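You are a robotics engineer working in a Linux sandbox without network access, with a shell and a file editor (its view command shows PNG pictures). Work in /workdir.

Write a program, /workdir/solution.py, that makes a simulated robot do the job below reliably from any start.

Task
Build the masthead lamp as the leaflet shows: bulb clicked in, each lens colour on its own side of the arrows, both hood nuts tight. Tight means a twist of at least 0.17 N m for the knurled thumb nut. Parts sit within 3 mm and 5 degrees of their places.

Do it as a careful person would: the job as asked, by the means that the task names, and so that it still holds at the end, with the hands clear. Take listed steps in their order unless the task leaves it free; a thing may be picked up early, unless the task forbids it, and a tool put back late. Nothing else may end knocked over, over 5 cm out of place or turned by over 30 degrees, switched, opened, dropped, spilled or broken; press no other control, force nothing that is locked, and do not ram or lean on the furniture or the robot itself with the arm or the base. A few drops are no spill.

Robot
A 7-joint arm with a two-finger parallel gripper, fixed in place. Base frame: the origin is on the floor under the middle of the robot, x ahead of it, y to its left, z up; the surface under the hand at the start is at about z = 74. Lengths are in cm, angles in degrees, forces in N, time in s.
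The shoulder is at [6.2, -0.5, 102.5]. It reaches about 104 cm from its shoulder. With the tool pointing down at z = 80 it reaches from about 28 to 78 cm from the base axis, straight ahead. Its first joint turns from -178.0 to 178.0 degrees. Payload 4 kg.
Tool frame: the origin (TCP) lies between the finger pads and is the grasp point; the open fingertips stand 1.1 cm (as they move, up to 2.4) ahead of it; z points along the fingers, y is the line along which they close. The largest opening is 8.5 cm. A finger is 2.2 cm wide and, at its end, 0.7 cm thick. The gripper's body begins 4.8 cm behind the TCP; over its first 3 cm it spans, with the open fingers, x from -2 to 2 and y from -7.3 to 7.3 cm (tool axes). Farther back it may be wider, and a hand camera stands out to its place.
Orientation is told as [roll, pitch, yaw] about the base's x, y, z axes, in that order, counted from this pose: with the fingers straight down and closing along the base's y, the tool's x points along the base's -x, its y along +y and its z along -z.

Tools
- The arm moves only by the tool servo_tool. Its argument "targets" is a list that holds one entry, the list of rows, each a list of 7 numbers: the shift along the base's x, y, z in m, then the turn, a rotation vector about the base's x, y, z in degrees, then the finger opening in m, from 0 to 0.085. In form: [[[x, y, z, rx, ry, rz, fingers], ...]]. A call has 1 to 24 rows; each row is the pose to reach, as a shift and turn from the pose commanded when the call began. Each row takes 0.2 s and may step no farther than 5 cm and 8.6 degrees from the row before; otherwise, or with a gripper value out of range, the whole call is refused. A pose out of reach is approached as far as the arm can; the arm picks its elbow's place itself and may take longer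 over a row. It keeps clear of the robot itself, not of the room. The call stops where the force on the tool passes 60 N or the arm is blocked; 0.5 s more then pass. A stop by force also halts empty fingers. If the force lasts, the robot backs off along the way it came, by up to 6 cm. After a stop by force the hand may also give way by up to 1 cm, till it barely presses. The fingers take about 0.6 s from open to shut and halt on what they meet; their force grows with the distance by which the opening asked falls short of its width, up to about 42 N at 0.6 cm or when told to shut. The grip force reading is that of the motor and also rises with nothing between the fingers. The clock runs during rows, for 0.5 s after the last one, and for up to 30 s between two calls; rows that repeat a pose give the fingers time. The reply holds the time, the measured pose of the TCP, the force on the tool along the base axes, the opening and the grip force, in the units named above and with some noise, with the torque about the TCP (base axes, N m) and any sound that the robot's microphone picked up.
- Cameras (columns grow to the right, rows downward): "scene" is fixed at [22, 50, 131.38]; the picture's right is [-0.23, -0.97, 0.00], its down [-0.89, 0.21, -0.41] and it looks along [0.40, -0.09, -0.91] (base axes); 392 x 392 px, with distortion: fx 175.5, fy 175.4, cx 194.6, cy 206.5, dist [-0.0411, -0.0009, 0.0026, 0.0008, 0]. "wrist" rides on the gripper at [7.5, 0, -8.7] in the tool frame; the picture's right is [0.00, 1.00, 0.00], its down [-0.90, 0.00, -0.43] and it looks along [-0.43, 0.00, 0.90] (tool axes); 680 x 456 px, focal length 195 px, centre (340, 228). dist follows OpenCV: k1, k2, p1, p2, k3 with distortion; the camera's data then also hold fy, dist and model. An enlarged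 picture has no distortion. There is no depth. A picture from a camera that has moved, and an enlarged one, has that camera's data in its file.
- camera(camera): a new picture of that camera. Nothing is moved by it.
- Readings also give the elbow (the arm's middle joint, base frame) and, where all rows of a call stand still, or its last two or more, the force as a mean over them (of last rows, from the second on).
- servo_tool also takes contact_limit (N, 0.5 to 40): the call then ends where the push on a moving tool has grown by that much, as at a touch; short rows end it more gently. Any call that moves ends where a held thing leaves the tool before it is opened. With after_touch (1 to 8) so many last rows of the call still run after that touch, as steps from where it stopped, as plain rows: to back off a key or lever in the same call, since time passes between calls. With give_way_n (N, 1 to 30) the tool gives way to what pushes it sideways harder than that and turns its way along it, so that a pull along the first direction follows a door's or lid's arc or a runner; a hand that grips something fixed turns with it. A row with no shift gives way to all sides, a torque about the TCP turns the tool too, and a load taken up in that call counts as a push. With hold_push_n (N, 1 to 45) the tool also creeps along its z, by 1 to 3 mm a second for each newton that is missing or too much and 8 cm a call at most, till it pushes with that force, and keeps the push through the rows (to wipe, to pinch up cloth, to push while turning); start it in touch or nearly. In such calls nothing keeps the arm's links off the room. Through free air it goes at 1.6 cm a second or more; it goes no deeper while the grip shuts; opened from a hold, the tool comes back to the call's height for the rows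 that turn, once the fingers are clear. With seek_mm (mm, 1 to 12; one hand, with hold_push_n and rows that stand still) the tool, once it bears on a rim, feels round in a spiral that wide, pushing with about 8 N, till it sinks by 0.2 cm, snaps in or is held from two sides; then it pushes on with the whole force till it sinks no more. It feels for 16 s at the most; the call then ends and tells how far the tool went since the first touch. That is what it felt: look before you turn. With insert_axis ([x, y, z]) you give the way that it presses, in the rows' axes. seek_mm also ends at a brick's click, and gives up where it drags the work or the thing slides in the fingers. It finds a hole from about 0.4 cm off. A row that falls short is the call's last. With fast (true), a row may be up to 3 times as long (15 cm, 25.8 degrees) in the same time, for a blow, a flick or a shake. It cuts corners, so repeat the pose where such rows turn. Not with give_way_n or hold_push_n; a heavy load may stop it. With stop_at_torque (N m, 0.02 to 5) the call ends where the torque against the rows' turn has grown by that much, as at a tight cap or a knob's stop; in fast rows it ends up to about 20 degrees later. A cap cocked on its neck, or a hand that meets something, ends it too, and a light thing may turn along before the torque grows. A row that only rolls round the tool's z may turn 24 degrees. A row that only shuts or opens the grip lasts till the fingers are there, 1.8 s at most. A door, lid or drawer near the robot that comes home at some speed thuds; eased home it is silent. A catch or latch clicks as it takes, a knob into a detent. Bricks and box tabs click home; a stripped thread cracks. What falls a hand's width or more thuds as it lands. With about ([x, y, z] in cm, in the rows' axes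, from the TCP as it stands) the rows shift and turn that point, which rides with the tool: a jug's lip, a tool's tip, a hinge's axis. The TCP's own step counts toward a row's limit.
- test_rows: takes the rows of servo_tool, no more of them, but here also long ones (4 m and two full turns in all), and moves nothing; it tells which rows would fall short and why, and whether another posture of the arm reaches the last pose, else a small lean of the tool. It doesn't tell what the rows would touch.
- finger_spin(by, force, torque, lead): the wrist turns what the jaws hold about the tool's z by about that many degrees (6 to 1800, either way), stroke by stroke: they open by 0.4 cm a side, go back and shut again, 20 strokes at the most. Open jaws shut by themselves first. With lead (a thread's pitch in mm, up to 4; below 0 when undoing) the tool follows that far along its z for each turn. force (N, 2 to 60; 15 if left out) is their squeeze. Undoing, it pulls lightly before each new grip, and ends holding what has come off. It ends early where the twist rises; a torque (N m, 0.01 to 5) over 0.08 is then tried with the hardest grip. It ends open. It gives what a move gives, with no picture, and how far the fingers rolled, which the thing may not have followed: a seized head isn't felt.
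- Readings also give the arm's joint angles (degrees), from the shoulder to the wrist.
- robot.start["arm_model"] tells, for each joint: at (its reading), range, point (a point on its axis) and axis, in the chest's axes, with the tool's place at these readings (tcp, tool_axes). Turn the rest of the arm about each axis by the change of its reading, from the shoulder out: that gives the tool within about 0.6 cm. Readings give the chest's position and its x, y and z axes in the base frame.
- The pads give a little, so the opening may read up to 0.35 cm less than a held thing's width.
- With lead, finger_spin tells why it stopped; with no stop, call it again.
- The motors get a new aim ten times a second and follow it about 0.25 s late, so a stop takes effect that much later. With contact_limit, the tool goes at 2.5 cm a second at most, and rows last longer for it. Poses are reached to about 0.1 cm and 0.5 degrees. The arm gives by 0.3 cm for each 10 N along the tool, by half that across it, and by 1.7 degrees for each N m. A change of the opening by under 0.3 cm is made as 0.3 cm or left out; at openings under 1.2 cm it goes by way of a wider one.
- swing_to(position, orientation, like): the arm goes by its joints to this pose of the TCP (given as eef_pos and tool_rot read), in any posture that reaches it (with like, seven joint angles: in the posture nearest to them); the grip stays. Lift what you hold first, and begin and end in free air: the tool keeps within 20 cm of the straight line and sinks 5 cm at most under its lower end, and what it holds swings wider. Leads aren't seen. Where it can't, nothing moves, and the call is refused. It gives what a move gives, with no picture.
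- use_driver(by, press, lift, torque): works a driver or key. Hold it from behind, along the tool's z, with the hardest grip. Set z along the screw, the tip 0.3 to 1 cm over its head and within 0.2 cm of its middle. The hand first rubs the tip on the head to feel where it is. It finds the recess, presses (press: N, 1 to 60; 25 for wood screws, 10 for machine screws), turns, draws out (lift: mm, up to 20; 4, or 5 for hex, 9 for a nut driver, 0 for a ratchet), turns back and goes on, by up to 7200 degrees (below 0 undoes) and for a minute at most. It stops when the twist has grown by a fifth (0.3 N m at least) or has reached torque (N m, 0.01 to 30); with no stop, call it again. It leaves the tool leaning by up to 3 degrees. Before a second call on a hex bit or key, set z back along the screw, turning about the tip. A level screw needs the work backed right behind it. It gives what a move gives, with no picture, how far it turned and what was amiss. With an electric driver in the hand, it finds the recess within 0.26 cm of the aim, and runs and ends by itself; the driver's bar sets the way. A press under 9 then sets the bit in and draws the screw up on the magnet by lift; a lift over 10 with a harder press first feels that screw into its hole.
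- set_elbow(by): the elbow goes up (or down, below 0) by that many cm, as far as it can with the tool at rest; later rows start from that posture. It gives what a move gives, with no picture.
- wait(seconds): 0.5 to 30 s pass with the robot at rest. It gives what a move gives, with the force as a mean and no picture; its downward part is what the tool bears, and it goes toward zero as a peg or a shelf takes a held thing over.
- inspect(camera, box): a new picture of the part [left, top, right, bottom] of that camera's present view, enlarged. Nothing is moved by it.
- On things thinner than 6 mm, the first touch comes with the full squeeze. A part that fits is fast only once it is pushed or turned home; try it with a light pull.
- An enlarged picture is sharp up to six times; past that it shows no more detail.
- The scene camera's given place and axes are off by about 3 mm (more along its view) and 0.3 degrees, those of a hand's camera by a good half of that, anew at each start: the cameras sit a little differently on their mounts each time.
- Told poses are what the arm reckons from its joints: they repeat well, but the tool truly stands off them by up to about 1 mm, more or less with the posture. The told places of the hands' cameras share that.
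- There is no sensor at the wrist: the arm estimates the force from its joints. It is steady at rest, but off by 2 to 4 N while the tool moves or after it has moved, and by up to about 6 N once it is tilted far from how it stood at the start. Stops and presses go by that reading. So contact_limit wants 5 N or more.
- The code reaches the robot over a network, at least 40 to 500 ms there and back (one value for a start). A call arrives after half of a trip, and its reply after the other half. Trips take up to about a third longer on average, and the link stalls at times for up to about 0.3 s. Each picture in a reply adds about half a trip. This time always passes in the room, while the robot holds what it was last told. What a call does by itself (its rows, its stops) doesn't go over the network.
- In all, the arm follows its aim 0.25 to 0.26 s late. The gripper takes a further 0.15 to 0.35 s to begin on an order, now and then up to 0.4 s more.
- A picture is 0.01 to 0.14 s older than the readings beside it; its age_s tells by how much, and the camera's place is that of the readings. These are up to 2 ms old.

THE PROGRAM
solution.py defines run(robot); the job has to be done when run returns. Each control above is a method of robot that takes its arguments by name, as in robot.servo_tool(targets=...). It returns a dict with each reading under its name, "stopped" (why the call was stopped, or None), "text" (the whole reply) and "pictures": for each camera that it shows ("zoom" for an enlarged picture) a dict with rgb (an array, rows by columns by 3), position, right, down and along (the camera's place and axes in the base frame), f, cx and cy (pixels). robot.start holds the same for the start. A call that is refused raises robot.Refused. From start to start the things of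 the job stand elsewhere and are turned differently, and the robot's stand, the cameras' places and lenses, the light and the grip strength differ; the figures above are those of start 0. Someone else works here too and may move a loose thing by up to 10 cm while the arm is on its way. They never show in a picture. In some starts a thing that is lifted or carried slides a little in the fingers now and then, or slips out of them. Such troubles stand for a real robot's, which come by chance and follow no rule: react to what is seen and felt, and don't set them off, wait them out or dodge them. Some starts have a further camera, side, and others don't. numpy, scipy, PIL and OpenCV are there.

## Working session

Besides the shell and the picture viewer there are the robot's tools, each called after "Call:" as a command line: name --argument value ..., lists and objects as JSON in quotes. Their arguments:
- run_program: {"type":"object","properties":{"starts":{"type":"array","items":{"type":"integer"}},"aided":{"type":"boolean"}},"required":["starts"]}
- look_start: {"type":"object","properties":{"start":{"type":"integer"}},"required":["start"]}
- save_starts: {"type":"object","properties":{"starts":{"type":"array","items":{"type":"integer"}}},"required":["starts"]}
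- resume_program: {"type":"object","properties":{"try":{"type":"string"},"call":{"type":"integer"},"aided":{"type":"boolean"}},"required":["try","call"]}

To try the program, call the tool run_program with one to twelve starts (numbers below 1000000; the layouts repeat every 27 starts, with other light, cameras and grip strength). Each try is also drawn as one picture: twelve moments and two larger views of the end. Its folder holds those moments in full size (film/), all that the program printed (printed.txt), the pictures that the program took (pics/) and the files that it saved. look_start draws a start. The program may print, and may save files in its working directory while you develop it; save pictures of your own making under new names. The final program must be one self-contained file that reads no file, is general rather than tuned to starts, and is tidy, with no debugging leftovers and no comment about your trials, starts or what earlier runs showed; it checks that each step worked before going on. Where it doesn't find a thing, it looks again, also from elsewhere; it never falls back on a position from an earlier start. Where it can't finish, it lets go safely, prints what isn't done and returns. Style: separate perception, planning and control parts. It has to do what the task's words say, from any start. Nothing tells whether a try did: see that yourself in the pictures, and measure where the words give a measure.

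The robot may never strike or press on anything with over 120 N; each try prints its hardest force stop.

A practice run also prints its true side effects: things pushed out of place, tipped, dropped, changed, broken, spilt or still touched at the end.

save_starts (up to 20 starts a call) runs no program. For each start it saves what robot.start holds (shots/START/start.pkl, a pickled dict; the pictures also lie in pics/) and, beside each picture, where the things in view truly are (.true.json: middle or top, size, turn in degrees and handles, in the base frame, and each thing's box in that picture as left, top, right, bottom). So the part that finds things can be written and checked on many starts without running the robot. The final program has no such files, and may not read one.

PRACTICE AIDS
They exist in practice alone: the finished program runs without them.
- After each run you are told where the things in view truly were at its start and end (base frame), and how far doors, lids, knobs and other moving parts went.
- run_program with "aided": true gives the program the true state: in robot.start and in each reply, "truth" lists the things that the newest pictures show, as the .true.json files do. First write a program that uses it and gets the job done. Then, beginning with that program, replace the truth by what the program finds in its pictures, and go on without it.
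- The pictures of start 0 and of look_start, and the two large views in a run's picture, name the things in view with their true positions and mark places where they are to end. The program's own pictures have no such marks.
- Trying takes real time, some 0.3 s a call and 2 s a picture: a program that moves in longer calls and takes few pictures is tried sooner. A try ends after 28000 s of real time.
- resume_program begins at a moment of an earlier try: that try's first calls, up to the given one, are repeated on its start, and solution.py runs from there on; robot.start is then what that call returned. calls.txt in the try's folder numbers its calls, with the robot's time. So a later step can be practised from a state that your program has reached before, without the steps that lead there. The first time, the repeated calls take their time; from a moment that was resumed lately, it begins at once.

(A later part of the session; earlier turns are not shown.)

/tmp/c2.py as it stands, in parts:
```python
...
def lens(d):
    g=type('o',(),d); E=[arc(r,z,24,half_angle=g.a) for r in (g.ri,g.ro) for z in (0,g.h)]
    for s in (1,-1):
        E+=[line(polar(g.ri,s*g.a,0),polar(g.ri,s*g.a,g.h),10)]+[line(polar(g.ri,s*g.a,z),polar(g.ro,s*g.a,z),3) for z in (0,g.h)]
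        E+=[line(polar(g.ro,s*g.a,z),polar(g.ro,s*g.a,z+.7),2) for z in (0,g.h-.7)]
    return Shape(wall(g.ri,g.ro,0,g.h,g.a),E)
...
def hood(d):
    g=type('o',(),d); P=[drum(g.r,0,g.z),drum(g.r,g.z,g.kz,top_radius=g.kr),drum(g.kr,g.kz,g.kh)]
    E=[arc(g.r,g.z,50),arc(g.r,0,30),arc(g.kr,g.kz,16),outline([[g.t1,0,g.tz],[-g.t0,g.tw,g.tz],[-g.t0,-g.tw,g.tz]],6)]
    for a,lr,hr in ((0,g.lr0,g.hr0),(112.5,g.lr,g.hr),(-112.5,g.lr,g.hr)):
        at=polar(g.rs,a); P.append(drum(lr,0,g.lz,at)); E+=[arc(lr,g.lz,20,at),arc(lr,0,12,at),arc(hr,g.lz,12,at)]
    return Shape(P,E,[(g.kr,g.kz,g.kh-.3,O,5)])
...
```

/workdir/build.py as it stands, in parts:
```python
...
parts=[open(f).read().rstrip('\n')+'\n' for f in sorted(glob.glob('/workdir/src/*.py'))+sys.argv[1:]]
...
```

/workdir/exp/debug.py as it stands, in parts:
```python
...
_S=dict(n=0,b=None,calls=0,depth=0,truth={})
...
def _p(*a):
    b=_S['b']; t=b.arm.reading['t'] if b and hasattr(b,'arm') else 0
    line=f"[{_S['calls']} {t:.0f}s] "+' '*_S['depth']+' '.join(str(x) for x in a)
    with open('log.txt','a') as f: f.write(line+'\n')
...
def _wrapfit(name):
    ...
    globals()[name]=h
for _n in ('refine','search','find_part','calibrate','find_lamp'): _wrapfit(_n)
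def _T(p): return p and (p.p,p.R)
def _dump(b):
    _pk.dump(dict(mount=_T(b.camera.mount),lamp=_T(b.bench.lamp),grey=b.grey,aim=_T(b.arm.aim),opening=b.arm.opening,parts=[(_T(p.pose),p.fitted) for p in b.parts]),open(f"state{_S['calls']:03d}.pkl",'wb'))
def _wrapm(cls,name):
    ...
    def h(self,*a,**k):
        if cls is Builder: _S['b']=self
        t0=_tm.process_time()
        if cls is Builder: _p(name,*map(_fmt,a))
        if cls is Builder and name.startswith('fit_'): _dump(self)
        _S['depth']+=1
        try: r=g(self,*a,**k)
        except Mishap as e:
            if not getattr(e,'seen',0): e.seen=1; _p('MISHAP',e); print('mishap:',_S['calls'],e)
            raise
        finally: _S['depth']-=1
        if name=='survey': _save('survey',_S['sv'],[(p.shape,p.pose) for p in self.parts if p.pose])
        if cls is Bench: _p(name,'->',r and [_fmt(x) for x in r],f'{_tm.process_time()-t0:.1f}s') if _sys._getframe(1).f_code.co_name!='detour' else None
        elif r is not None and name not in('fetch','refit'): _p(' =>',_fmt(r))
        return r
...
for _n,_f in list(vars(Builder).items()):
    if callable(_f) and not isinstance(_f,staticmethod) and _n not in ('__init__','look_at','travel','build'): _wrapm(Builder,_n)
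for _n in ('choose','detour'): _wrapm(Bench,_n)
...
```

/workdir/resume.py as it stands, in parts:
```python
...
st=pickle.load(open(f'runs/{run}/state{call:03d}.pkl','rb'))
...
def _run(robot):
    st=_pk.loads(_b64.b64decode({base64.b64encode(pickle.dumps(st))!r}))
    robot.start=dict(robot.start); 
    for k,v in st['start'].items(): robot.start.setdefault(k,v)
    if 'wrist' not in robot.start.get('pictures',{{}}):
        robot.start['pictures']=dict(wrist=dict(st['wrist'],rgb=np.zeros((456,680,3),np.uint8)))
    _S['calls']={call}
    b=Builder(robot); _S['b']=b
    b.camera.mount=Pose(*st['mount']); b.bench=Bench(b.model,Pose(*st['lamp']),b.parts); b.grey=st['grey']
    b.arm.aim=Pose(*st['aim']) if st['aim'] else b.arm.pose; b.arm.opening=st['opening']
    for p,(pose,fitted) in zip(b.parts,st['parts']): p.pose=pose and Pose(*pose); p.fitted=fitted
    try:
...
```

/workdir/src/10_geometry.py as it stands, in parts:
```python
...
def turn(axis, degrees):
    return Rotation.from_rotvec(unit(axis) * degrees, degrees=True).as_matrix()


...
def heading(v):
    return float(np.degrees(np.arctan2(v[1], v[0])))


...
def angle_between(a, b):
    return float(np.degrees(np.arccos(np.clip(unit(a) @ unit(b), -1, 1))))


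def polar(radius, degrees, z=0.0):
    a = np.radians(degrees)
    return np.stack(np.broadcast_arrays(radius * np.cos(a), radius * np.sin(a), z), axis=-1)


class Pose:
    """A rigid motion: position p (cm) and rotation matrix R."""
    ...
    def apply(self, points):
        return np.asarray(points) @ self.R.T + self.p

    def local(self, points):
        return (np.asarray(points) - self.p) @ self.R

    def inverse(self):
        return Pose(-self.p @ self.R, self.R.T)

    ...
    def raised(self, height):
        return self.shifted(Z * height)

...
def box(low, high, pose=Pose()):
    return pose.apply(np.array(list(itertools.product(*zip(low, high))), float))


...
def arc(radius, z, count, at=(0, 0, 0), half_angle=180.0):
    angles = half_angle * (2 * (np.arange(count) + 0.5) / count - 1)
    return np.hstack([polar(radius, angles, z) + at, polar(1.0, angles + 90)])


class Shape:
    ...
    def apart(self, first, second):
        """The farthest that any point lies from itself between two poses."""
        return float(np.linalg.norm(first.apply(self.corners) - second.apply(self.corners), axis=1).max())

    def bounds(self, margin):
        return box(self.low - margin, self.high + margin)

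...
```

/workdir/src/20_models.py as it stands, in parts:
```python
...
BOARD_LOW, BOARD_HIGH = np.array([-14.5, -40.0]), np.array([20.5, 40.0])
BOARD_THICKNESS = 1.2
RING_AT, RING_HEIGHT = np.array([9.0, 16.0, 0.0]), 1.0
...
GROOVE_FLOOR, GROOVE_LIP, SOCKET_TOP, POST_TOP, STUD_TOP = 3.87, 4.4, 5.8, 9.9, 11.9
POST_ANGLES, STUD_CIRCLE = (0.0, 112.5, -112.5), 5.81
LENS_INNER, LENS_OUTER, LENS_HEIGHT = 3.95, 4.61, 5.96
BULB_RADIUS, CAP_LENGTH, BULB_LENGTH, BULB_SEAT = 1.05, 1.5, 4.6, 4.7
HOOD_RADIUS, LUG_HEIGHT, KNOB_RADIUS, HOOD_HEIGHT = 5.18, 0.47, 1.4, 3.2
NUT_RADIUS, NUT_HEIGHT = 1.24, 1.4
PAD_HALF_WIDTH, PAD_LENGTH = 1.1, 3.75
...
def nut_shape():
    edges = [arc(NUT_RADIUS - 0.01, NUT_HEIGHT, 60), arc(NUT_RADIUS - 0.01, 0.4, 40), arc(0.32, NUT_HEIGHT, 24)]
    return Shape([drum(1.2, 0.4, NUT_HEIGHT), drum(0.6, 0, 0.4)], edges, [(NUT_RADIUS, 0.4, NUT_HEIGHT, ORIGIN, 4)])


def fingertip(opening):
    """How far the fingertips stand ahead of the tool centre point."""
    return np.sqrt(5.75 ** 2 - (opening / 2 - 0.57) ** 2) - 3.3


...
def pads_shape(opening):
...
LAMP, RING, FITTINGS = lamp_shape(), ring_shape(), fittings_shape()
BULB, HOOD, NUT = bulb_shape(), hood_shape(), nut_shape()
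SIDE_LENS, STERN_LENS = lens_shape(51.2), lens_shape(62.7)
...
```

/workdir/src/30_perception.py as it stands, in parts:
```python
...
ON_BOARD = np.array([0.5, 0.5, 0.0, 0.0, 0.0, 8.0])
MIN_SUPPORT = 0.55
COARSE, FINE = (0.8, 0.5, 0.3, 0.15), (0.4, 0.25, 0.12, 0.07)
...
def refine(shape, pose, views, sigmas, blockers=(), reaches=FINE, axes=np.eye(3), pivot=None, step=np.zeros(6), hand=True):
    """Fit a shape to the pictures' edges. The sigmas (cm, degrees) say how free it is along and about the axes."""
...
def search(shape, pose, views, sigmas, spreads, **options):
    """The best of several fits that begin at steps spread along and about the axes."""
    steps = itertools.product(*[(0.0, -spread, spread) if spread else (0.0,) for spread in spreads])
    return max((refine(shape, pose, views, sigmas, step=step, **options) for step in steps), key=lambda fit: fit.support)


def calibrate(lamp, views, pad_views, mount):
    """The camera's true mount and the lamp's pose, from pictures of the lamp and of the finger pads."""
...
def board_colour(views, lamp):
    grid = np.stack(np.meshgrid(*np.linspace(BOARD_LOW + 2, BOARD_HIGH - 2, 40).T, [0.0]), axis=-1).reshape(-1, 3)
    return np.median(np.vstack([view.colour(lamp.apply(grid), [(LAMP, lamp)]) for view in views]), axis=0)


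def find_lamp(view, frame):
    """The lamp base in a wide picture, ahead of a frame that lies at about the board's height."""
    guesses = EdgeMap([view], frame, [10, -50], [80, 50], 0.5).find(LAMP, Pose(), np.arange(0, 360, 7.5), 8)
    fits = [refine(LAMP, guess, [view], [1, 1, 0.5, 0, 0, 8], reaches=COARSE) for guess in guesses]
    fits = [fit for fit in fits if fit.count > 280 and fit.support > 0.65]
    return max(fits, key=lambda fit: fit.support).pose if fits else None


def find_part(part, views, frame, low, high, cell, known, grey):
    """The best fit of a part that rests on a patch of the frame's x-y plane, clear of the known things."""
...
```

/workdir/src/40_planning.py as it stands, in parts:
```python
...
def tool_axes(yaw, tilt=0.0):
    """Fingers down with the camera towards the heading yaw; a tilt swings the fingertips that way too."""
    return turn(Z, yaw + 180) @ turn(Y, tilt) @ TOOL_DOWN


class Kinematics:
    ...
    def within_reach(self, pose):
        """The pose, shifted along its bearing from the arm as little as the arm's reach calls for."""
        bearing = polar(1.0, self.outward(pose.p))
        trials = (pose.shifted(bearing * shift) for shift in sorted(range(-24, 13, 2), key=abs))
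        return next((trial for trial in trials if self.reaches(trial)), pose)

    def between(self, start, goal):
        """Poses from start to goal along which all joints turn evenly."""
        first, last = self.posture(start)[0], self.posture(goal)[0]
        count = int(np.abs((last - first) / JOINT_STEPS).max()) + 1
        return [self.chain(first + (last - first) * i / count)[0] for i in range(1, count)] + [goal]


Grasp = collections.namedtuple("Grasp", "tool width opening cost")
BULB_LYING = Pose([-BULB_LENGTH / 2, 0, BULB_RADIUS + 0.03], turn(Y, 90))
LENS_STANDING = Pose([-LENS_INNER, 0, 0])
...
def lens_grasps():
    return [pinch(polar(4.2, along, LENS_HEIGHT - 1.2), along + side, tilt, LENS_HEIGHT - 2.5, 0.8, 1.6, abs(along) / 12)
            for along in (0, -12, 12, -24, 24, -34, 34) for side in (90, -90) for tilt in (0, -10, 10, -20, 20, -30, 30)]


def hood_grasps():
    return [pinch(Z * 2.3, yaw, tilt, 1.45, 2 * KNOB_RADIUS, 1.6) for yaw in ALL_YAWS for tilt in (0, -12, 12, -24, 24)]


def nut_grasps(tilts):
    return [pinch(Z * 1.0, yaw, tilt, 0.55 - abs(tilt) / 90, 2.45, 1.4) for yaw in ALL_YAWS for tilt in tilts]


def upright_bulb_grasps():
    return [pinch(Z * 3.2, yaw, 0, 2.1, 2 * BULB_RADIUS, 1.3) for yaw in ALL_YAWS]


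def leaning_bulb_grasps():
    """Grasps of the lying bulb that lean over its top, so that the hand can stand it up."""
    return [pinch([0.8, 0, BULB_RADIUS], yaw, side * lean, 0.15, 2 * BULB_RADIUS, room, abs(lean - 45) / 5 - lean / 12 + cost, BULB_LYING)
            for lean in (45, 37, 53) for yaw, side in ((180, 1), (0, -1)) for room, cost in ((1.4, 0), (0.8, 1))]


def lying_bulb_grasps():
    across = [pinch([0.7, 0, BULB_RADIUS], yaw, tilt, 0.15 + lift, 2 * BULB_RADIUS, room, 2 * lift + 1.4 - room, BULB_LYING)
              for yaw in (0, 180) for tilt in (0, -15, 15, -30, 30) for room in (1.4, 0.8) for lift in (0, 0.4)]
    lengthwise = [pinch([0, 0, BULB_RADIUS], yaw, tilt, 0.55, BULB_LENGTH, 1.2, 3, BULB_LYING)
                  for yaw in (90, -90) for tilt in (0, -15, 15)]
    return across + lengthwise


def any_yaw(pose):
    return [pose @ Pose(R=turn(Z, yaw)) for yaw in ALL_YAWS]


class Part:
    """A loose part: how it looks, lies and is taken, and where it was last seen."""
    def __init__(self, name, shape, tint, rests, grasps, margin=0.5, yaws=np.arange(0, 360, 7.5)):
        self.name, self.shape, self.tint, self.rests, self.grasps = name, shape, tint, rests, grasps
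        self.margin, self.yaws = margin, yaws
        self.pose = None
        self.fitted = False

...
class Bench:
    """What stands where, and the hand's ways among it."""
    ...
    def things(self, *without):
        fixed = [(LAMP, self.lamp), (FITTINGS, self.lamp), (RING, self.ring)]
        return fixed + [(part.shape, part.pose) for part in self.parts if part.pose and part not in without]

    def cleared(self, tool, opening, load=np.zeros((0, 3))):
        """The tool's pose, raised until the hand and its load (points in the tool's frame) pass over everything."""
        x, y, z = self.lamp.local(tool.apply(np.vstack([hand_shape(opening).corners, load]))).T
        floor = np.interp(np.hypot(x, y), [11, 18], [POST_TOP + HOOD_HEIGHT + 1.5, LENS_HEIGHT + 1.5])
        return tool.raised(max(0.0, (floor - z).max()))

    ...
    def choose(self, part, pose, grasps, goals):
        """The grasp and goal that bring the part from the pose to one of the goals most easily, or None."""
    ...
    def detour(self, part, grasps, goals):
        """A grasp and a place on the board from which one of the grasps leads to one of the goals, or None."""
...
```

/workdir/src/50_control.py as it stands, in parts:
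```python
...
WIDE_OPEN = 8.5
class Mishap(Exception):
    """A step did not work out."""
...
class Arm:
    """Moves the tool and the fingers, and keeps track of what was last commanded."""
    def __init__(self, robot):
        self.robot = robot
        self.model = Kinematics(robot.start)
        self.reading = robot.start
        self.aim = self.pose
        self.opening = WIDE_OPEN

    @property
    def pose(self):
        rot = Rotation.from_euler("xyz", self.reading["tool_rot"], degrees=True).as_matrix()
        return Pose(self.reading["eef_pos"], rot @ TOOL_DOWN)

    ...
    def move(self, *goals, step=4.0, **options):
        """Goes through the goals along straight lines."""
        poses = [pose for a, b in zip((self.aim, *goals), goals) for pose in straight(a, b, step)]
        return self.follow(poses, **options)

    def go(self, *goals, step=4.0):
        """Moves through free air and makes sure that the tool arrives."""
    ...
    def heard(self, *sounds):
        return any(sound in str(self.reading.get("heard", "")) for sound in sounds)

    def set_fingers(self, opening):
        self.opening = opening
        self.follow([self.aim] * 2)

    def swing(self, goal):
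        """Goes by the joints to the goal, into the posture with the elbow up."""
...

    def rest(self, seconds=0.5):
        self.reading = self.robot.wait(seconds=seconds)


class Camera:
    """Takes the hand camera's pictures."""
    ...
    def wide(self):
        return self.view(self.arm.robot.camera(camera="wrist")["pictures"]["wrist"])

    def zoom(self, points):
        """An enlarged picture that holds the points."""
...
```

```bash
cd /workdir && cp -r src src_v1 && python3 - <<'EOF'
import re
def sub(f,a,b,n=1):
    s=open(f).read(); assert a in s,(f,a); open(f,'w').write(s.replace(a,b) if n==0 else s.replace(a,b,n))
sub('src/10_geometry.py','''[1]]




def gap''','''[1]]


def gap''')
sub('src/20_models.py','NUT_RADIUS, NUT_HEIGHT = 1.24, 1.4','NUT_RADIUS, NUT_HEIGHT, THREAD_START, NUT_SEAT, PITCH = 1.24, 1.4, 11.05, 10.47, 0.1')
sub('src/20_models.py','''arc(0.32, NUT_HEIGHT, 24)]''','''arc(0.32, NUT_HEIGHT, 24),
             arc(0.6, 0, 24), arc(0.32, 0, 24)]''')
sub('src/30_perception.py','''MIN_SUPPORT = 0.55''','''ANYHOW = np.array([0.3, 0.3, 0.3, 3.0, 3.0, 3.0])
IN_FINGERS = np.array([0.4, 0.08, 0.4, 1.5, 4.0, 4.0])
MIN_SUPPORT = 0.55''')
s=open('src/30_perception.py').read()
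s=s.rstrip('\n')+'''


def find_in_fingers(shape, grip, view):
    """The fit of a held part that may have slid since it sat in the tool's frame as grip says."""
    options = dict(axes=view.tool.R, pivot=view.tool.apply(Z * 1.5))
    fits = [search(shape, view.tool @ grip, [view], IN_FINGERS, [0.4, 0, 0.4, 0, 0, 3], **options)]
    if fits[0].support < 0.7:
        fits.append(search(shape, view.tool @ grip, [view], 2.5 * IN_FINGERS, [0.8, 0, 0.8, 0, 10, 7], **options))
    return max(fits, key=lambda fit: fit.support)


def has_moved(shape, pose, view, blockers):
    """Whether a thing is missing from a place that the picture shows."""
    fit = refine(shape, pose, [view], ON_BOARD / 4, blockers, reaches=FINE[1:])
    return fit.count > 35 and fit.support < 0.35
'''
open('src/30_perception.py','w').write(s)
sub('src/40_planning.py','0.55 - abs(tilt) / 90, 2.45, 1.4)','0.2, 2.45, 1.4)')
sub('src/40_planning.py','''        self.pose = None
        self.fitted''','''        self.pose = self.seat = None
        self.fitted''')
sub('src/40_planning.py','''    def cleared(self''','''    def on_board(self, part):
        return self.lamp.local(part.pose.apply(part.shape.corners))[:, 2].min() < 0.3

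    def cleared(self''')
sub('src/50_control.py','''                self.aim = self.pose
                return False
        return True
''','''                self.aim = self.pose
                if "left the tool" in str(self.reading["stopped"]):
                    raise Mishap("the part slipped out of the fingers")
                return False
        return True
''')
sub('src/50_control.py','''    def rest(self''','''    def spin(self, degrees, torque):
        """Turns a nut; returns how far the fingers rolled and whether the twist reached the torque."""
        self.reading = self.robot.finger_spin(by=degrees, force=15, torque=torque, lead=float(np.sign(degrees)) * 10 * PITCH)
        self.aim, self.opening = self.pose, round(self.width, 1)
        return self.reading["fingers rolled"], "torque asked" in str(self.reading["stopped"])

    def lift_elbow(self):
        if abs(self.reading["joint angles"][2]) > 40:
            self.reading = self.robot.set_elbow(by=15)

    def rest(self''')
EOF
cat > src/60_job.py <<'EOF'
# ----------------------------------------------------------------------------
# The job
# ----------------------------------------------------------------------------

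TABLE_HEIGHT = 74.0
TOUCH = 7
TIGHTENING, LEAST_TIGHTENING = 0.3, 0.22


class Builder:
    def __init__(self, robot):
        self.arm = Arm(robot)
        self.model = self.arm.model
        self.camera = Camera(self.arm)
        self.hood = Part("hood", HOOD, is_yellow, [Pose()], hood_grasps())
        self.red = Part("red lens", SIDE_LENS, is_red, [LENS_STANDING], lens_grasps())
        self.green = Part("green lens", SIDE_LENS, is_green, [LENS_STANDING], lens_grasps())
        self.white = Part("white lens", STERN_LENS, is_white, [LENS_STANDING], lens_grasps(), margin=1.5)
        self.bulb = Part("bulb", BULB, is_yellow, [BULB_LYING, Pose()], lying_bulb_grasps(), margin=2.2)
        self.nuts = [Part("nut", NUT, is_yellow, [Pose()], nut_grasps((0, -12, 12, -24, 24)), yaws=[0]) for _ in range(2)]
        self.parts = [self.hood, self.red, self.green, self.white, self.bulb, *self.nuts]
        self.bench = self.grey = None
        self.held = self.grasp = self.grip = self.taken_from = None

    # Getting about

    def cleared(self, tool):
        load = self.grip.apply(self.held.shape.corners) if self.held else np.zeros((0, 3))
        return self.bench.cleared(tool, self.arm.opening, load)

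    def rise(self):
        """Draws the hand straight up until it is clear of everything."""
        clear = self.cleared(self.arm.aim)
        if clear.p[2] > self.arm.aim.p[2] + 0.3:
            self.arm.go(clear, step=1.0)

    def travel(self, goal):
        """Takes the hand and what it holds to the goal, or as far down over it as clears everything."""
        self.rise()
        self.arm.go(*map(self.cleared, self.model.between(self.arm.aim, self.cleared(goal))))
        self.arm.lift_elbow()

    def look_at(self, shape, pose, margin):
        view = self.camera.zoom(pose.apply(shape.bounds(margin)))
        self.arm.aim = view.tool
        return view

    # Finding things

    def find_bench(self):
        foot = self.model.points[0] * [1, 1, 0]
        ahead = self.model.outward(self.arm.pose.p)
        height = TABLE_HEIGHT + 38
        self.arm.move(self.arm.aim.raised(max(0.0, height - self.arm.aim.p[2])), Pose(foot + polar(46, ahead, height), self.arm.aim.R))
        for bearing in ahead + np.array([0, -35, 35, -70, 70]):
            lookouts = (Pose(foot + polar(reach, bearing, height), tool_axes(bearing + yaw, 8)) for yaw in (0, 25, -25) for reach in (46, 52))
            if any(self.arm.swing(lookout) for lookout in lookouts):
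                lamp = find_lamp(self.camera.wide(), Pose(foot + Z * (TABLE_HEIGHT + BOARD_THICKNESS), turn(Z, bearing)))
                if lamp:
                    self.bench = Bench(self.model, lamp, self.parts)
                    return self.calibrate_camera()
        raise Mishap("the lamp base was not found")

    def calibrate_camera(self):
        lamp, views, pad_views = self.bench.lamp, [], []
        outward = self.model.outward(lamp.p)
        for yaw, opening in ((-120, WIDE_OPEN), (-40, 2.5), (40, 6.0), (120, WIDE_OPEN)):
            self.travel(self.model.within_reach(Pose(lamp.p + Z * 20, tool_axes(outward + yaw))))
            views.append(self.look_at(LAMP, lamp, 0))
            if opening < WIDE_OPEN:
                self.arm.set_fingers(opening)
                pad_views.append(self.look_at(pads_shape(opening), self.arm.aim, 0.6))
                self.arm.opening = WIDE_OPEN
        mount, fit = calibrate(lamp, views, pad_views, self.camera.mount)
        if fit.support < 0.6:
            raise Mishap("the camera's pictures of the lamp base do not agree")
        self.camera.mount = mount
        self.bench = Bench(self.model, fit.pose, self.parts)

    def survey(self):
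        """Looks over the whole board for the parts that are still loose."""
        lamp, views = self.bench.lamp, []
        self.rise()
        self.arm.opening = WIDE_OPEN
        for y in np.array([-22, 0, 22]) * (1 if lamp.local(self.arm.aim.p)[1] < 0 else -1):
            self.travel(self.model.within_reach(Pose(lamp.apply([8, y, 31]), tool_axes(heading(-lamp.R[:, 0])))))
            patch = box([BOARD_LOW[0], max(1.3 * y - 26, -42), 0], [BOARD_HIGH[0], min(1.3 * y + 26, 42), LENS_HEIGHT])
            views.append(self.camera.zoom(lamp.apply(patch)))
        self.grey = board_colour(views, lamp)
        loose = [part for part in self.parts if not part.fitted]
        for part in loose:
            part.pose = None
        for part in loose:
            fit = find_part(part, views, lamp, BOARD_LOW, BOARD_HIGH, 0.25, self.bench.things(), self.grey)
            part.pose = fit and fit.pose

    def seek(self, part):
        """Looks for a part on the board and, if it was on its way there, on the lamp."""
        self.survey()
        if not part.pose and part.seat:
            self.travel(self.model.within_reach(Pose(part.seat.p, self.arm.aim.R)))
            part.pose = self.seen_near(part, part.seat, (0.0, 0.7, 1.4, 2.1))
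        if not part.pose:
            raise Mishap(f"the {part.name} was not found")

    def seen_near(self, part, pose, heights=(0.0,)):
        """Where a close look shows a part that should be about at a pose, or that much higher; else None."""
        view = self.look_at(part.shape, pose, 0.8 + max(heights) / 2)
        fits = [search(part.shape, pose.raised(height), [view], ANYHOW, [0, 0, 0.35, 0, 0, 0], blockers=self.bench.things(part))
                for height in heights]
        fit = max(fits, key=lambda fit: fit.support)
        return fit.pose if fit.support > MIN_SUPPORT - 0.05 else None

    def still_there(self, part):
        """Takes a close look at a loose part; False if it is not about where it was seen last."""
        before = part.pose
        if self.bench.on_board(part):
            view = self.look_at(part.shape, before, 1.5)
            frame = Pose([*before.apply(part.shape.middle)[:2], self.bench.lamp.p[2]], self.bench.lamp.R)
            fit = find_part(part, [view], frame, [-3, -3], [3, 3], 0.2, self.bench.things(part), self.grey)
            part.pose = fit and fit.pose
        else:
            part.pose = self.seen_near(part, before)
        if part.pose and part.shape in (NUT, BULB) and angle_between(part.pose.R[:, 2], before.R[:, 2]) < 1:
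            part.pose = Pose(part.pose.p, before.R)
        return bool(part.pose) and part.shape.apart(part.pose, before) < 0.7

    def neighbours_moved(self, part):
        """Whether one of the loose parts around a part has left its place."""
        near = [other for other in self.parts if other is not part and other.pose and not other.fitted
                and np.linalg.norm(other.pose.p - part.pose.p) < 22]
        view = self.camera.wide() if near else None
        return any(has_moved(other.shape, other.pose, view, self.bench.things(other)) for other in near)

    # Taking and leaving parts

    def take(self, part, grasp):
        """Closes the fingers on a part from the place above it."""
        arm = self.arm
        goal = part.pose @ grasp.tool
        if not (arm.move(goal.raised(arm.aim.p[2] - goal.p[2])) and arm.move(goal, step=0.5, contact_limit=TOUCH)):
            raise Mishap(f"the fingers met something on their way to the {part.name}")
        view = self.look_at(part.shape, part.pose, 0.8)
        fit = search(part.shape, part.pose, [view], ON_BOARD, [0.2, 0.2, 0, 0, 0, 0], blockers=self.bench.things(part))
        if fit.support < MIN_SUPPORT - 0.1:
            raise Mishap(f"the {part.name} is not between the fingers")
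        self.held, self.grasp, self.grip = part, grasp, view.tool.inverse() @ fit.pose
        self.taken_from, part.pose = part.pose, None
        arm.set_fingers(0.0)
        self.feel_grip()

    def fetch(self, part, grasps, goals):
        """Picks a part up so that it can be brought to one of the goals, and returns that goal."""
        wary = 2
        for _ in range(8):
            if not part.pose:
                self.seek(part)
            direct = self.bench.choose(part, part.pose, grasps, goals)
            plan = direct or self.bench.detour(part, grasps, goals)
            if not plan:
                raise Mishap(f"there is no way to take the {part.name}")
            grasp, goal = plan
            self.rise()
            self.arm.opening = grasp.opening
            self.travel(part.pose @ grasp.tool)
            if not self.still_there(part):
                continue
            if wary and self.neighbours_moved(part):
                wary, part.pose = wary - 1, None
                continue
            self.take(part, grasp)
            if direct:
                return goal
            self.set_down(goal)
        raise Mishap(f"the {part.name} could not be taken")

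    def holding(self):
        return self.held is not None and abs(self.arm.width - self.grasp.width + 0.1) < 0.4

    def feel_grip(self):
        if not self.holding():
            raise Mishap(f"the fingers do not hold the {self.held.name}")

    def check_grip(self):
        """Looks how the part sits in the fingers now; False if the picture does not tell."""
        self.feel_grip()
        view = self.look_at(self.held.shape, self.arm.pose @ self.grip, 0.8)
        fit = find_in_fingers(self.held.shape, self.grip, view)
        if fit.support > MIN_SUPPORT:
            self.grip = view.tool.inverse() @ fit.pose
        return fit.support > MIN_SUPPORT

    def bring(self, pose):
        """Brings the held part to a pose in free air; False if it is not sure to be there."""
        self.travel(pose @ self.grip.inverse())
        seen = self.check_grip()
        goal = pose @ self.grip.inverse()
        self.arm.move(goal.raised(max(0.0, self.arm.aim.p[2] - goal.p[2])), step=1.0)
        return self.arm.move(goal, step=0.5, contact_limit=TOUCH) and seen

    def feel_towards(self, pose, beyond=0.0):
        """Moves the held part to a pose, or so much lower, until it touches; returns how far above the pose it stays."""
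        goal = pose @ self.grip.inverse()
        self.arm.move(goal.raised(-beyond), step=0.3, contact_limit=TOUCH)
        self.feel_grip()
        return self.arm.pose.p[2] - goal.p[2]

    def release(self):
        part, self.held = self.held, None
        part.pose = self.arm.pose @ self.grip
        self.arm.set_fingers(self.grasp.opening)
        self.rise()

    def set_down(self, place):
        part = self.held
        self.bring(place.raised(2.0))
        self.feel_towards(place, 1.0)
        self.release()
        part.pose = place

    def refit(self, shape, pose):
        """The motion that takes a fixed thing to where the hand camera sees it from here."""
        view = self.look_at(shape, pose, 0.5 if shape is RING else -1)
        blockers = [thing for thing in self.bench.things() if thing[0] is not shape] + [(self.held.shape, view.tool @ self.grip)]
        return refine(shape, pose, [view], [0.06, 0.06, 0, 0, 0, 0.15], blockers, reaches=FINE[1:]).pose @ pose.inverse()

    def insert(self, seat, fixture, way, slack):
        """Leads the held part to its seat in a fixture, by way of offsets in the seat's frame."""
        self.held.seat = seat
        for _ in range(3):
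            if not self.bring(seat @ Pose(way[0])):
                raise Mishap(f"the {self.held.name} does not sit well in the fingers")
            aim = self.refit(*fixture) @ seat
            if all(self.feel_towards(aim @ Pose(offset)) < 0.2 for offset in way[1:]) and self.feel_towards(aim, 0.3) < slack:
                return
        raise Mishap(f"the {self.held.name} did not go into its place")

    def confirm(self, part):
        """Makes sure by sight that a part which has been let go sits in its seat."""
        part.pose = self.seen_near(part, part.seat)
        if not part.pose or part.shape.apart(part.pose, part.seat) > 0.35:
            raise Mishap(f"the {part.name} does not sit in its place")
        part.fitted = True

    def recover(self):
        """Puts down what is held and draws the hand clear."""
        self.arm.rest()
        self.arm.aim = self.arm.pose
        if self.holding():
            self.set_down(self.taken_from)
        elif self.held:
            self.held = None
            self.arm.set_fingers(min(self.arm.width + 1.0, WIDE_OPEN))
        if self.bench:
            self.rise()

    # The steps of the leaflet

    def get_ready(self):
        self.find_bench()
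        self.survey()

    def fit_bulb(self):
        bulb = self.bulb
        if not bulb.pose:
            self.seek(bulb)
        if not bulb.upright:
            stand = self.fetch(bulb, leaning_bulb_grasps(), any_yaw(self.bench.ring))
            self.insert(stand, (RING, self.bench.ring), [Z * (RING_HEIGHT + 1.5), Z * (RING_HEIGHT + 0.4)], 0.4)
            self.release()
            bulb.pose = stand
        seat = self.fetch(bulb, upright_bulb_grasps(), any_yaw(self.bench.lamp.raised(BULB_SEAT)))
        depth = SOCKET_TOP - BULB_SEAT
        self.insert(seat, (LAMP, self.bench.lamp), [Z * (depth + 2.0), Z * (depth + 0.4)], 0.5)
        self.release()
        self.confirm(bulb)

    def click_bulb_in(self):
        """Presses on the bulb with the shut fingers, harder and harder until it clicks."""
        arm, bulb = self.arm, self.bulb
        arm.set_fingers(0.0)
        top = Pose(bulb.pose.apply(Z * BULB_LENGTH) + Z * fingertip(0.0), tool_axes(heading(arm.aim.R[:, 0])))
        arm.go(top.raised(1.0), step=1.0)
        arm.move(top.raised(-0.5), step=0.25, contact_limit=TOUCH)
        clicked = arm.heard("snap", "click")
        while not clicked and arm.reading["ft_force"][2] < 51 and arm.pose.p[2] > top.p[2] - 0.8 and arm.move(arm.aim.raised(-0.2)):
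            clicked = arm.heard("snap", "click")
        arm.move(top.raised(3.0), step=1.0)
        if not clicked:
            raise Mishap("the bulb did not click in")

    def fit_lens(self, lens, angle):
        seat = self.fetch(lens, lens.grasps, [self.bench.lamp @ Pose(Z * GROOVE_FLOOR, turn(Z, angle))])
        over_posts, over_lip = Z * (POST_TOP - GROOVE_FLOOR + 0.8), Z * (GROOVE_LIP - GROOVE_FLOOR + 0.3)
        self.insert(seat, (LAMP, self.bench.lamp), [over_posts + X * 0.4, over_lip + X * 0.4, over_lip], 0.28)
        self.release()
        self.confirm(lens)

    def fit_hood(self):
        seat = self.fetch(self.hood, self.hood.grasps, [self.bench.lamp.raised(POST_TOP)])
        depth = STUD_TOP - POST_TOP
        self.insert(seat, (LAMP, self.bench.lamp), [Z * (depth + 0.8), Z * (depth + 0.3)], 0.28)
        self.release()
        self.confirm(self.hood)

    def start_nut(self, nut, angle):
        seat = self.fetch(nut, nut_grasps([0]), any_yaw(self.bench.lamp @ Pose(polar(STUD_CIRCLE, angle, THREAD_START))))
        depth = STUD_TOP - THREAD_START
        self.insert(seat, (LAMP, self.bench.lamp), [Z * (depth + 1.2), Z * (depth + 0.4)], 0.35)
        self.held = None
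        self.arm.spin(360, TIGHTENING)
        self.confirm(nut)

    def tighten(self, nut):
        """Turns a nut down until it lies on the hood and a fresh twist at the full torque no longer moves it."""
        arm, lamp = self.arm, self.bench.lamp
        torque, idle = TIGHTENING, 0
        for _ in range(12):
            height = max(nut.pose.p[2] + 0.3, lamp.p[2] + NUT_SEAT + 0.65) + fingertip(2 * NUT_RADIUS)
            goal = Pose([*nut.pose.p[:2], height], tool_axes(heading(arm.aim.R[:, 0])))
            arm.opening = 2 * NUT_RADIUS + 1.1
            arm.go(goal.raised(max(0.0, arm.aim.p[2] - height)), goal, step=0.5)
            rolled, firm = arm.spin(720, torque)
            nut.pose = self.seen_near(nut, nut.pose.raised(-PITCH * rolled / 720)) or nut.pose.raised(-PITCH * rolled / 360)
            down = lamp.local(nut.pose.p)[2] < NUT_SEAT + 0.2
            if down and firm and rolled < 20:
                return
            idle += down and not firm
            if idle > 1:
                torque = LEAST_TIGHTENING
            if firm and not down and rolled < 20:
                arm.spin(-180, 2 * TIGHTENING)
        raise Mishap("the nut did not come tight")

    def steps(self):
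        step = functools.partial
        return [("find the lamp and its parts", self.get_ready),
                ("put the bulb in", self.fit_bulb),
                ("click the bulb home", self.click_bulb_in),
                ("fit the red lens", step(self.fit_lens, self.red, 56.25)),
                ("fit the green lens", step(self.fit_lens, self.green, -56.25)),
                ("fit the white lens", step(self.fit_lens, self.white, 180)),
                ("fit the hood", self.fit_hood),
                ("start the left nut", step(self.start_nut, self.nuts[0], POST_ANGLES[1])),
                ("tighten the left nut", step(self.tighten, self.nuts[0])),
                ("start the right nut", step(self.start_nut, self.nuts[1], POST_ANGLES[2])),
                ("tighten the right nut", step(self.tighten, self.nuts[1]))]

    def attempt(self, action):
        """Whether an action went through without a mishap."""
        try:
            action()
            return True
        except (Mishap, self.arm.robot.Refused) as trouble:
            print(f"Trouble: {trouble}.")
            return False

    def persist(self, action):
        """Tries a step several times, with the hand cleared after each mishap."""
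        for _ in range(6):
            if self.attempt(action):
                return True
            if not any(self.attempt(self.recover) for _ in range(3)):
                break
        return False

    def withdraw(self):
        if self.held:
            self.arm.move(self.arm.aim.raised(-20), step=0.5, contact_limit=TOUCH)
            self.release()
        if self.bench:
            self.arm.go(self.cleared(self.arm.aim).raised(5), step=1.0)

    def build(self):
        """Works through the steps in their order; returns the names of those that are not done."""
        steps = self.steps()
        while steps and self.persist(steps[0][1]):
            steps.pop(0)
        self.attempt(self.withdraw)
        return [name for name, _ in steps]


def run(robot):
    undone = Builder(robot).build()
    print("Not done: " + "; ".join(undone) + "." if undone else "The lamp is built.")
EOF
python3 - <<'EOF'
d=open('/workdir/exp/debug.py').read()
d=d.replace("if cls is Builder and name.startswith('fit_'): _dump(self)","if cls is Builder and name.startswith(('fit_','start_nut','tighten','click','recover','seek')) and self.bench: _dump(self)")
d=d.replace("parts=[(_T(p.pose),p.fitted) for p in b.parts]","parts=[(_T(p.pose),p.fitted,_T(p.seat)) for p in b.parts],held=b.held and b.parts.index(b.held),grip=_T(b.grip),grasp=b.grasp and (_T(b.grasp.tool),*b.grasp[1:]),taken=_T(b.taken_from)")
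d=d.replace("('__init__','look_at','travel','build')","('__init__','look_at','travel','build','cleared','rise','holding','feel_grip','attempt','persist','steps')")
d=d.replace("if not getattr(e,'seen',0): e.seen=1; _p('MISHAP',e); print('mishap:',_S['calls'],e)","if not getattr(e,'seen',0): e.seen=1; _p('MISHAP',e); print(_S['calls'],end=' ')")
d=d.replace("for _n in ('refine','search','find_part','calibrate','find_lamp'): _wrapfit(_n)","for _n in ('refine','search','find_part','calibrate','find_lamp'): _wrapfit(_n)")
d=d.replace("def _T(p): return p and (p.p,p.R)","def _T(p): return p and (p.p,p.R)")
open('/workdir/exp/debug.py','w').write(d)
r=open('/workdir/resume.py').read()
r=r.replace("for p,(pose,fitted) in zip(b.parts,st['parts']): p.pose=pose and Pose(*pose); p.fitted=fitted","""for p,(pose,fitted,*seat) in zip(b.parts,st['parts']): p.pose=pose and Pose(*pose); p.fitted=fitted; p.seat=Pose(*seat[0]) if seat and seat[0] else None
    if st.get('held') is not None: b.held=b.parts[st['held']]
    if st.get('grip'): b.grip=Pose(*st['grip']); b.grasp=Grasp(Pose(*st['grasp'][0]),*st['grasp'][1:]); b.taken_from=Pose(*st['taken'])
    def onward(k,n=99):
        steps=b.steps()[k:k+n]; b.steps=lambda: steps; print('undone',b.build())""")
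open('/workdir/resume.py','w').write(r)
EOF
python3 build.py exp/debug.py
```

```text
(no output)
```

Call:
run_program --starts '[0,7]'

```text
start 0: the program ran to its end; ended at 494 s after 285 calls; force stops 0; side effects: none; picture: runs/019_start0/film.png
truly, at the start (base frame, cm): red sector lens middle [81.2, 20.8, 78.2], turned 141.0 degrees; green sector lens middle [19.4, 63.4, 78.2], turned -88.0 degrees; white sector lens middle [24.5, 41.7, 78.2], turned -117.0 degrees; lamp hood middle [65.6, 14.6, 76.8], turned -55.0 degrees; masthead bulb middle [47.6, 20.3, 76.3], turned 34.0 degrees; knurled thumb nut middle [31.4, 31.7, 75.9], turned 146.0 degrees; knurled thumb nut middle [17.7, 49.8, 75.9], turned 95.0 degrees; masthead lamp base middle [48.4, 41.4, 81.1], turned -45.0 degrees; lamp work board middle [46.3, 39.3, 75.1], turned -45.0 degrees
truly, at the end (base frame, cm): red sector lens middle [81.2, 20.8, 78.2], turned 141.0 degrees; green sector lens middle [19.4, 63.4, 78.2], turned -88.0 degrees; white sector lens middle [24.5, 41.7, 78.2], turned -117.0 degrees; lamp hood middle [65.6, 14.6, 76.8], turned -55.0 degrees; masthead bulb middle [46.2, 22.9, 76.2], turned 31.0 degrees; knurled thumb nut middle [31.4, 31.7, 75.9], turned 146.0 degrees; knurled thumb nut middle [17.7, 49.8, 75.9], turned 95.0 degrees; masthead lamp base middle [48.4, 41.4, 81.1], turned -45.0 degrees; lamp work board middle [46.3, 39.3, 75.1], turned -45.0 degrees
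53 Trouble: the bulb did not go into its place.
93 Trouble: the bulb did not go into its place.
141 Trouble: the bulb did not go into its place.
183 Trouble: the bulb did not go into its place.
233 Trouble: the bulb did not go into its place.
275 Trouble: the bulb did not go into its place.
Not done: put the bulb in; click the bulb home; fit the red lens; fit the green lens; fit the white lens; fit the hood; start the left nut; tighten the left nut; start the right nut; tighten the right nut.

start 7: the program ran to its end; ended at 205 s after 99 calls; force stops 0; side effects: none; picture: runs/019_start7/film.png
truly, at the start (base frame, cm): red sector lens middle [70.9, 13.4, 78.2], turned -42.0 degrees; green sector lens middle [27.6, 31.0, 78.2], turned 81.0 degrees; white sector lens middle [24.8, 44.6, 78.2], turned -140.0 degrees; lamp hood middle [57.7, 4.2, 76.8], turned 130.0 degrees; masthead bulb middle [32.6, 42.0, 76.2], turned -105.0 degrees; knurled thumb nut middle [19.1, 31.5, 75.9], turned 27.0 degrees; knurled thumb nut middle [14.9, 46.3, 75.9], turned 159.0 degrees
truly, at the end (base frame, cm): red sector lens middle [70.9, 13.4, 78.2], turned -42.0 degrees; white sector lens middle [24.8, 44.6, 78.2], turned -140.0 degrees; lamp hood middle [57.7, 4.2, 76.8], turned 130.0 degrees; masthead bulb middle [34.3, 48.5, 76.3], turned 120.0 degrees; knurled thumb nut middle [14.9, 46.3, 75.9], turned 159.0 degrees; masthead lamp base middle [41.4, 34.3, 81.1], turned -45.0 degrees; lamp work board middle [39.2, 32.2, 75.1], turned -45.0 degrees; masthead lamp leaflet middle [60.6, 55.4, 87.3], turned -55.0 degrees
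50 Trouble: the bulb is not between the fingers.
59 Trouble: the bulb is not between the fingers.
68 Trouble: the bulb is not between the fingers.
77 Trouble: the bulb is not between the fingers.
86 Trouble: the bulb is not between the fingers.
95 Trouble: the bulb is not between the fingers.
Not done: put the bulb in; click the bulb home; fit the red lens; fit the green lens; fit the white lens; fit the hood; start the left nut; tighten the left nut; start the right nut; tighten the right nut.
```

```bash
cd /workdir; head -75 runs/019_start0/log.txt | cut -c1-170; echo; sed -n 14,75p runs/019_start7/log.txt | cut -c1-170
```

```text
[0 0s] get_ready
[0 0s]  find_bench
[3 1s]     > wait {'seconds': 0.5} at [ 45.4   23.71 112.05] F [0.0, -1.0, -0.2] w 8.53 | 
[4 10s]   lamp [48.54 41.47 75.13]
[4 10s]   calibrate_camera
[16 30s]    calib [-0.05  0.02 -0.08] 0.79 [48.43 41.37 75.19] -135.10199418239503
[16 30s]  survey
[22 42s]   find hood ('0.79/398', 'P([ 5.97 31.24  0.  ] -10.2 tilt 0.0)')
[22 42s]   find red lens ('0.86/81', 'P([-8.98 41.18  0.  ] -84.3 tilt 0.0)')
[22 42s]   find green lens ('0.77/123', 'P([  2.6  -38.62   0.  ] 47.1 tilt 0.0)')
[22 42s]   find white lens ('0.83/236', 'P([ 13.71 -18.1    0.  ] 18.4 tilt 0.0)')
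[22 42s]   find bulb ('0.74/489', 'P([15.09 12.07  1.08] 79.4 tilt 90.0)')
[22 42s]   find nut ('0.79/347', 'P([18.91 -5.15  0.  ] -2.1 tilt 0.0)')
[22 42s]   find nut ('0.74/230', 'P([ 15.79 -27.62   0.  ] -10.3 tilt 0.0)')
[22 42s] fit_bulb
[22 42s]  fetch bulb [12] [24]
[22 42s]   choose -> ['G(tilt 45 cost 0.0 op 3.5)', 'P([ 9. 16.  0.] 75.0 tilt 0.0)'] 0.5s
[23 59s]   still_there bulb
[24 59s]    find bulb ('0.85/135', 'P([14.99 12.16  1.08] 78.3 tilt 90.0)')
[24 59s]    => True
[24 59s]   neighbours_moved bulb
[25 59s]    refine HOOD 0.67/10 d(tool) [ 0.02  0.01 -0.02] [-0.14 -0.   -0.14]
[25 59s]    refine NUT 0.62/122 d(tool) [ 0.   -0.03 -0.  ] [-0. -0. -0.]
[25 59s]    => False
[25 59s]   take bulb G(tilt 45 cost 0.0 op 3.5)
[27 61s]      > servo_tool {'contact_limit': 7} at [15.91 16.69  2.62] F [-1.6, -0.1, 1.4] w 3.51 | 
[28 65s]    search BULB 0.85/125 d(tool) [ 0.33  0.08 -0.33] [-0.66 -0.   -0.66]
[29 67s]  insert P([ 9. 16.  0.] 75.0 tilt 0.0) (<<run_path>.Shape object at 0x7f7384cff [2] 0.40
[29 67s]   bring P([ 9.  16.   2.5] 75.0 tilt 0.0)
[31 74s]    check_grip
[32 74s]     search BULB 0.88/99 d(tool) [ 0.23 -0.09 -0.19] [0.5  1.95 1.07]
[32 74s]     => True
[34 75s]      > servo_tool {'contact_limit': 7} at [ 8.66 14.58  6.47] F [1.3, 0.2, 1.7] w 2.04 | 
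[34 78s]    => True
[34 78s]   refit RING P([ 9. 16.  0.] 0.0 tilt 0.0)
[35 78s]    refine RING 0.84/30 d(tool) [ 0.01 -0.02  0.01] [ 0.  0. -0.]
[35 78s]   feel_towards P([ 8.98 16.02  1.4 ] 75.0 tilt 0.0)
[36 78s]      > servo_tool {'contact_limit': 7} at [ 8.53 14.55  5.31] F [0.7, -0.2, 1.5] w 2.04 | 
[36 80s]    => -0.08
[36 80s]   feel_towards P([ 8.98 16.02  0.  ] 75.0 tilt 0.0) 0.30
[37 80s]      > servo_tool {'contact_limit': 7} at [ 8.49 14.52  4.81] F [0.5, -0.2, 1.7] w 2.04 | stopped in row 5: touch
[37 82s]    => 0.82
[37 82s]   bring P([ 9.  16.   2.5] 75.0 tilt 0.0)
[39 85s]    check_grip
[40 85s]     search BULB 0.89/95 d(tool) [ 0.   -0.01  0.01] [0.08 0.32 0.27]
[40 85s]     => True
[42 86s]      > servo_tool {'contact_limit': 7} at [ 8.6  14.45  6.47] F [0.8, -0.1, 0.7] w 2.04 | 
[42 90s]    => True
[42 90s]   refit RING P([ 9. 16.  0.] 0.0 tilt 0.0)
[43 90s]    refine RING 0.80/22 d(tool) [ 0.03 -0.01  0.02] [-0. -0.  0.]
[43 90s]   feel_towards P([ 9.   16.04  1.4 ] 75.0 tilt 0.0)
[44 90s]      > servo_tool {'contact_limit': 7} at [ 8.63 14.6   5.37] F [1.3, 0.4, 2.9] w 2.04 | 
[44 91s]    => -0.03
[44 91s]   feel_towards P([ 9.   16.04  0.  ] 75.0 tilt 0.0) 0.30
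[45 91s]      > servo_tool {'contact_limit': 7} at [ 8.6  14.56  4.83] F [0.5, 0.9, 1.5] w 2.04 | stopped in row 5: touch
[45 93s]    => 0.83
[45 93s]   bring P([ 9.  16.   2.5] 75.0 tilt 0.0)
[47 96s]    check_grip
[48 96s]     search BULB 0.89/97 d(tool) [-0.  0.  0.] [-0.04 -0.2  -0.22]
[48 96s]     => True
[50 98s]      > servo_tool {'contact_limit': 7} at [ 8.61 14.43  6.47] F [1.1, 0.2, 2.1] w 2.04 | 
[50 101s]    => True
[50 101s]   refit RING P([ 9. 16.  0.] 0.0 tilt 0.0)
[51 101s]    refine RING 0.81/25 d(tool) [ 0.03 -0.03  0.02] [-0. -0.  0.]
[51 101s]   feel_towards P([ 8.98 16.04  1.4 ] 75.0 tilt 0.0)
[52 101s]      > servo_tool {'contact_limit': 7} at [ 8.58 14.52  5.41] F [-0.5, 1.1, 2.3] w 2.04 | 
[52 102s]    => 0.01
[52 102s]   feel_towards P([ 8.98 16.04  0.  ] 75.0 tilt 0.0) 0.30
[53 102s]      > servo_tool {'contact_limit': 7} at [ 8.57 14.48  5.09] F [-0.2, 1.0, 1.9] w 2.04 | stopped in row 4: touch
[53 104s]    => 1.09
[53 104s]   MISHAP the bulb did not go into its place
[53 104s] recover
[54 104s]    > wait {'seconds': 0.5} at [ 8.58 14.5   5.09] F [0.3, 0.9, 1.6] w 2.04 | 
[54 105s]  set_down P([14.99 12.16  1.08] 78.3 tilt 90.0)
[54 105s]   bring P([14.99 12.16  3.08] 78.3 tilt 90.0)

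[25 48s]   find white lens ('0.80/212', 'P([  1.16 -18.66   0.  ] -5.2 tilt 0.0)')
[25 48s]   find bulb ('0.69/384', 'P([ -1.3  -12.76   1.08] 29.6 tilt 90.0)')
[25 48s]   find nut ('0.73/329', 'P([ 17.65 -13.76   0.  ] 2.4 tilt 0.0)')
[25 48s]   find nut ('0.70/231', 'P([ 10.08 -27.13   0.  ] 4.9 tilt 0.0)')
[25 48s] fit_bulb
[25 48s]  fetch bulb [12] [24]
[25 48s]   choose -> None 0.0s
[25 48s]   detour -> ['G(tilt 90 cost 3.0 op 5.8)', 'P([ -7.22 -14.39   1.05] -15.4 tilt 90.0)'] 0.8s
[27 69s]   still_there bulb
[28 69s]    find bulb ('0.87/177', 'P([ -1.21 -12.86   1.08] 30.0 tilt 90.0)')
[28 69s]    => True
[28 69s]   neighbours_moved bulb
[29 69s]    refine SIDE_LENS 0.81/81 d(tool) [0.06 0.01 0.  ] [-0.    0.    0.17]
[29 69s]    refine STERN_LENS 0.72/100 d(tool) [ 0.1  -0.05  0.  ] [-0.   0.   0.1]
[29 69s]    refine NUT 0.82/115 d(tool) [ 0.12 -0.01  0.  ] [-0.  0.  0.]
[29 69s]    refine NUT 0.50/75 d(tool) [ 0.08 -0.03  0.  ] [ 0. -0. -0.]
[29 69s]    => False
[29 69s]   take bulb G(tilt 90 cost 3.0 op 5.8)
[31 72s]      > servo_tool {'contact_limit': 7} at [  0.78 -11.67   4.65] F [-2.4, 0.2, -1.1] w 5.79 | 
[32 78s]      > servo_tool {'contact_limit': 7} at [  0.77 -11.68   2.75] F [-2.8, 1.0, -1.2] w 5.79 | 
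[33 80s]    search BULB 0.91/165 d(tool) [-0.01 -0.05 -0.  ] [ 0.    0.   -0.62]
[34 82s]   set_down P([ -7.22 -14.39   1.05] -15.4 tilt 90.0)
[34 82s]    bring P([ -7.22 -14.39   3.05] -15.4 tilt 90.0)
[36 88s]     check_grip
[37 88s]      search BULB 0.89/134 d(tool) [-0.01  0.03  0.06] [-0.22  0.01 -0.03]
[37 88s]      => True
[39 90s]       > servo_tool {'contact_limit': 7} at [ -4.97 -14.9    4.78] F [-2.5, -0.1, -0.9] w 4.59 | 
[39 95s]     => True
[39 95s]    feel_towards P([ -7.22 -14.39   1.05] -15.4 tilt 90.0) 1.00
[40 95s]       > servo_tool {'contact_limit': 7} at [ -5.04 -14.9    2.78] F [-3.0, -0.2, 0.2] w 4.59 | stopped in row 10: touch
[40 98s]     => -0.00
[40 98s]    release
[42 102s]   choose -> ['G(tilt 53 cost 1.6 op 3.5)', 'P([ 9. 16.  0.] -90.0 tilt 0.0)'] 0.2s
[44 107s]   still_there bulb
[45 107s]    find bulb ('0.83/149', 'P([ -7.16 -14.41   1.08] -15.9 tilt 90.0)')
[45 107s]    => True
[45 107s]   neighbours_moved bulb
[46 107s]    refine STERN_LENS 0.81/64 d(tool) [ 0.08  0.01 -0.06] [-0.11  0.   -0.15]
[46 107s]    refine NUT 0.00/0 d(tool) [0. 0. 0.] [0. 0. 0.]
[46 107s]    => False
[46 107s]   take bulb G(tilt 53 cost 1.6 op 3.5)
[48 110s]      > servo_tool {'contact_limit': 7} at [ -3.02 -15.6    3.2 ] F [-1.4, -0.6, -0.1] w 3.48 | 
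[49 116s]      > servo_tool {'contact_limit': 7} at [ -3.01 -15.62   2.72] F [-2.0, -1.0, -1.7] w 3.48 | 
[50 117s]    search BULB 0.00/0 d(tool) [0. 0. 0.] [0. 0. 0.]
[50 117s]    MISHAP the bulb is not between the fingers
[50 117s] recover
[51 117s]    > wait {'seconds': 0.5} at [ -3.01 -15.62   2.74] F [-2.0, -1.0, -1.7] w 3.48 | 
[52 122s] fit_bulb
[52 122s]  fetch bulb [12] [24]
[52 122s]   choose -> ['G(tilt 53 cost 1.6 op 3.5)', 'P([ 9. 16.  0.] -90.0 tilt 0.0)'] 0.3s
[53 124s]   still_there bulb
[54 124s]    find bulb ('0.83/149', 'P([ -7.2  -14.41   1.08] -16.0 tilt 90.0)')
[54 124s]    => True
[54 124s]   neighbours_moved bulb
[55 124s]    refine STERN_LENS 0.81/62 d(tool) [ 0.06  0.02 -0.05] [-0.09 -0.   -0.12]
[55 124s]    refine NUT 0.00/0 d(tool) [0. 0. 0.] [0. 0. 0.]
[55 124s]    => False
[55 124s]   take bulb G(tilt 53 cost 1.6 op 3.5)
[57 126s]      > servo_tool {'contact_limit': 7} at [ -3.08 -15.54   3.25] F [-0.7, 1.4, 0.1] w 3.48 | 
[58 132s]      > servo_tool {'contact_limit': 7} at [ -3.06 -15.53   2.79] F [-2.3, 0.8, -0.8] w 3.48 | 
[59 133s]    search BULB 0.00/0 d(tool) [0. 0. 0.] [0. 0. 0.]
[59 133s]    MISHAP the bulb is not between the fingers
```

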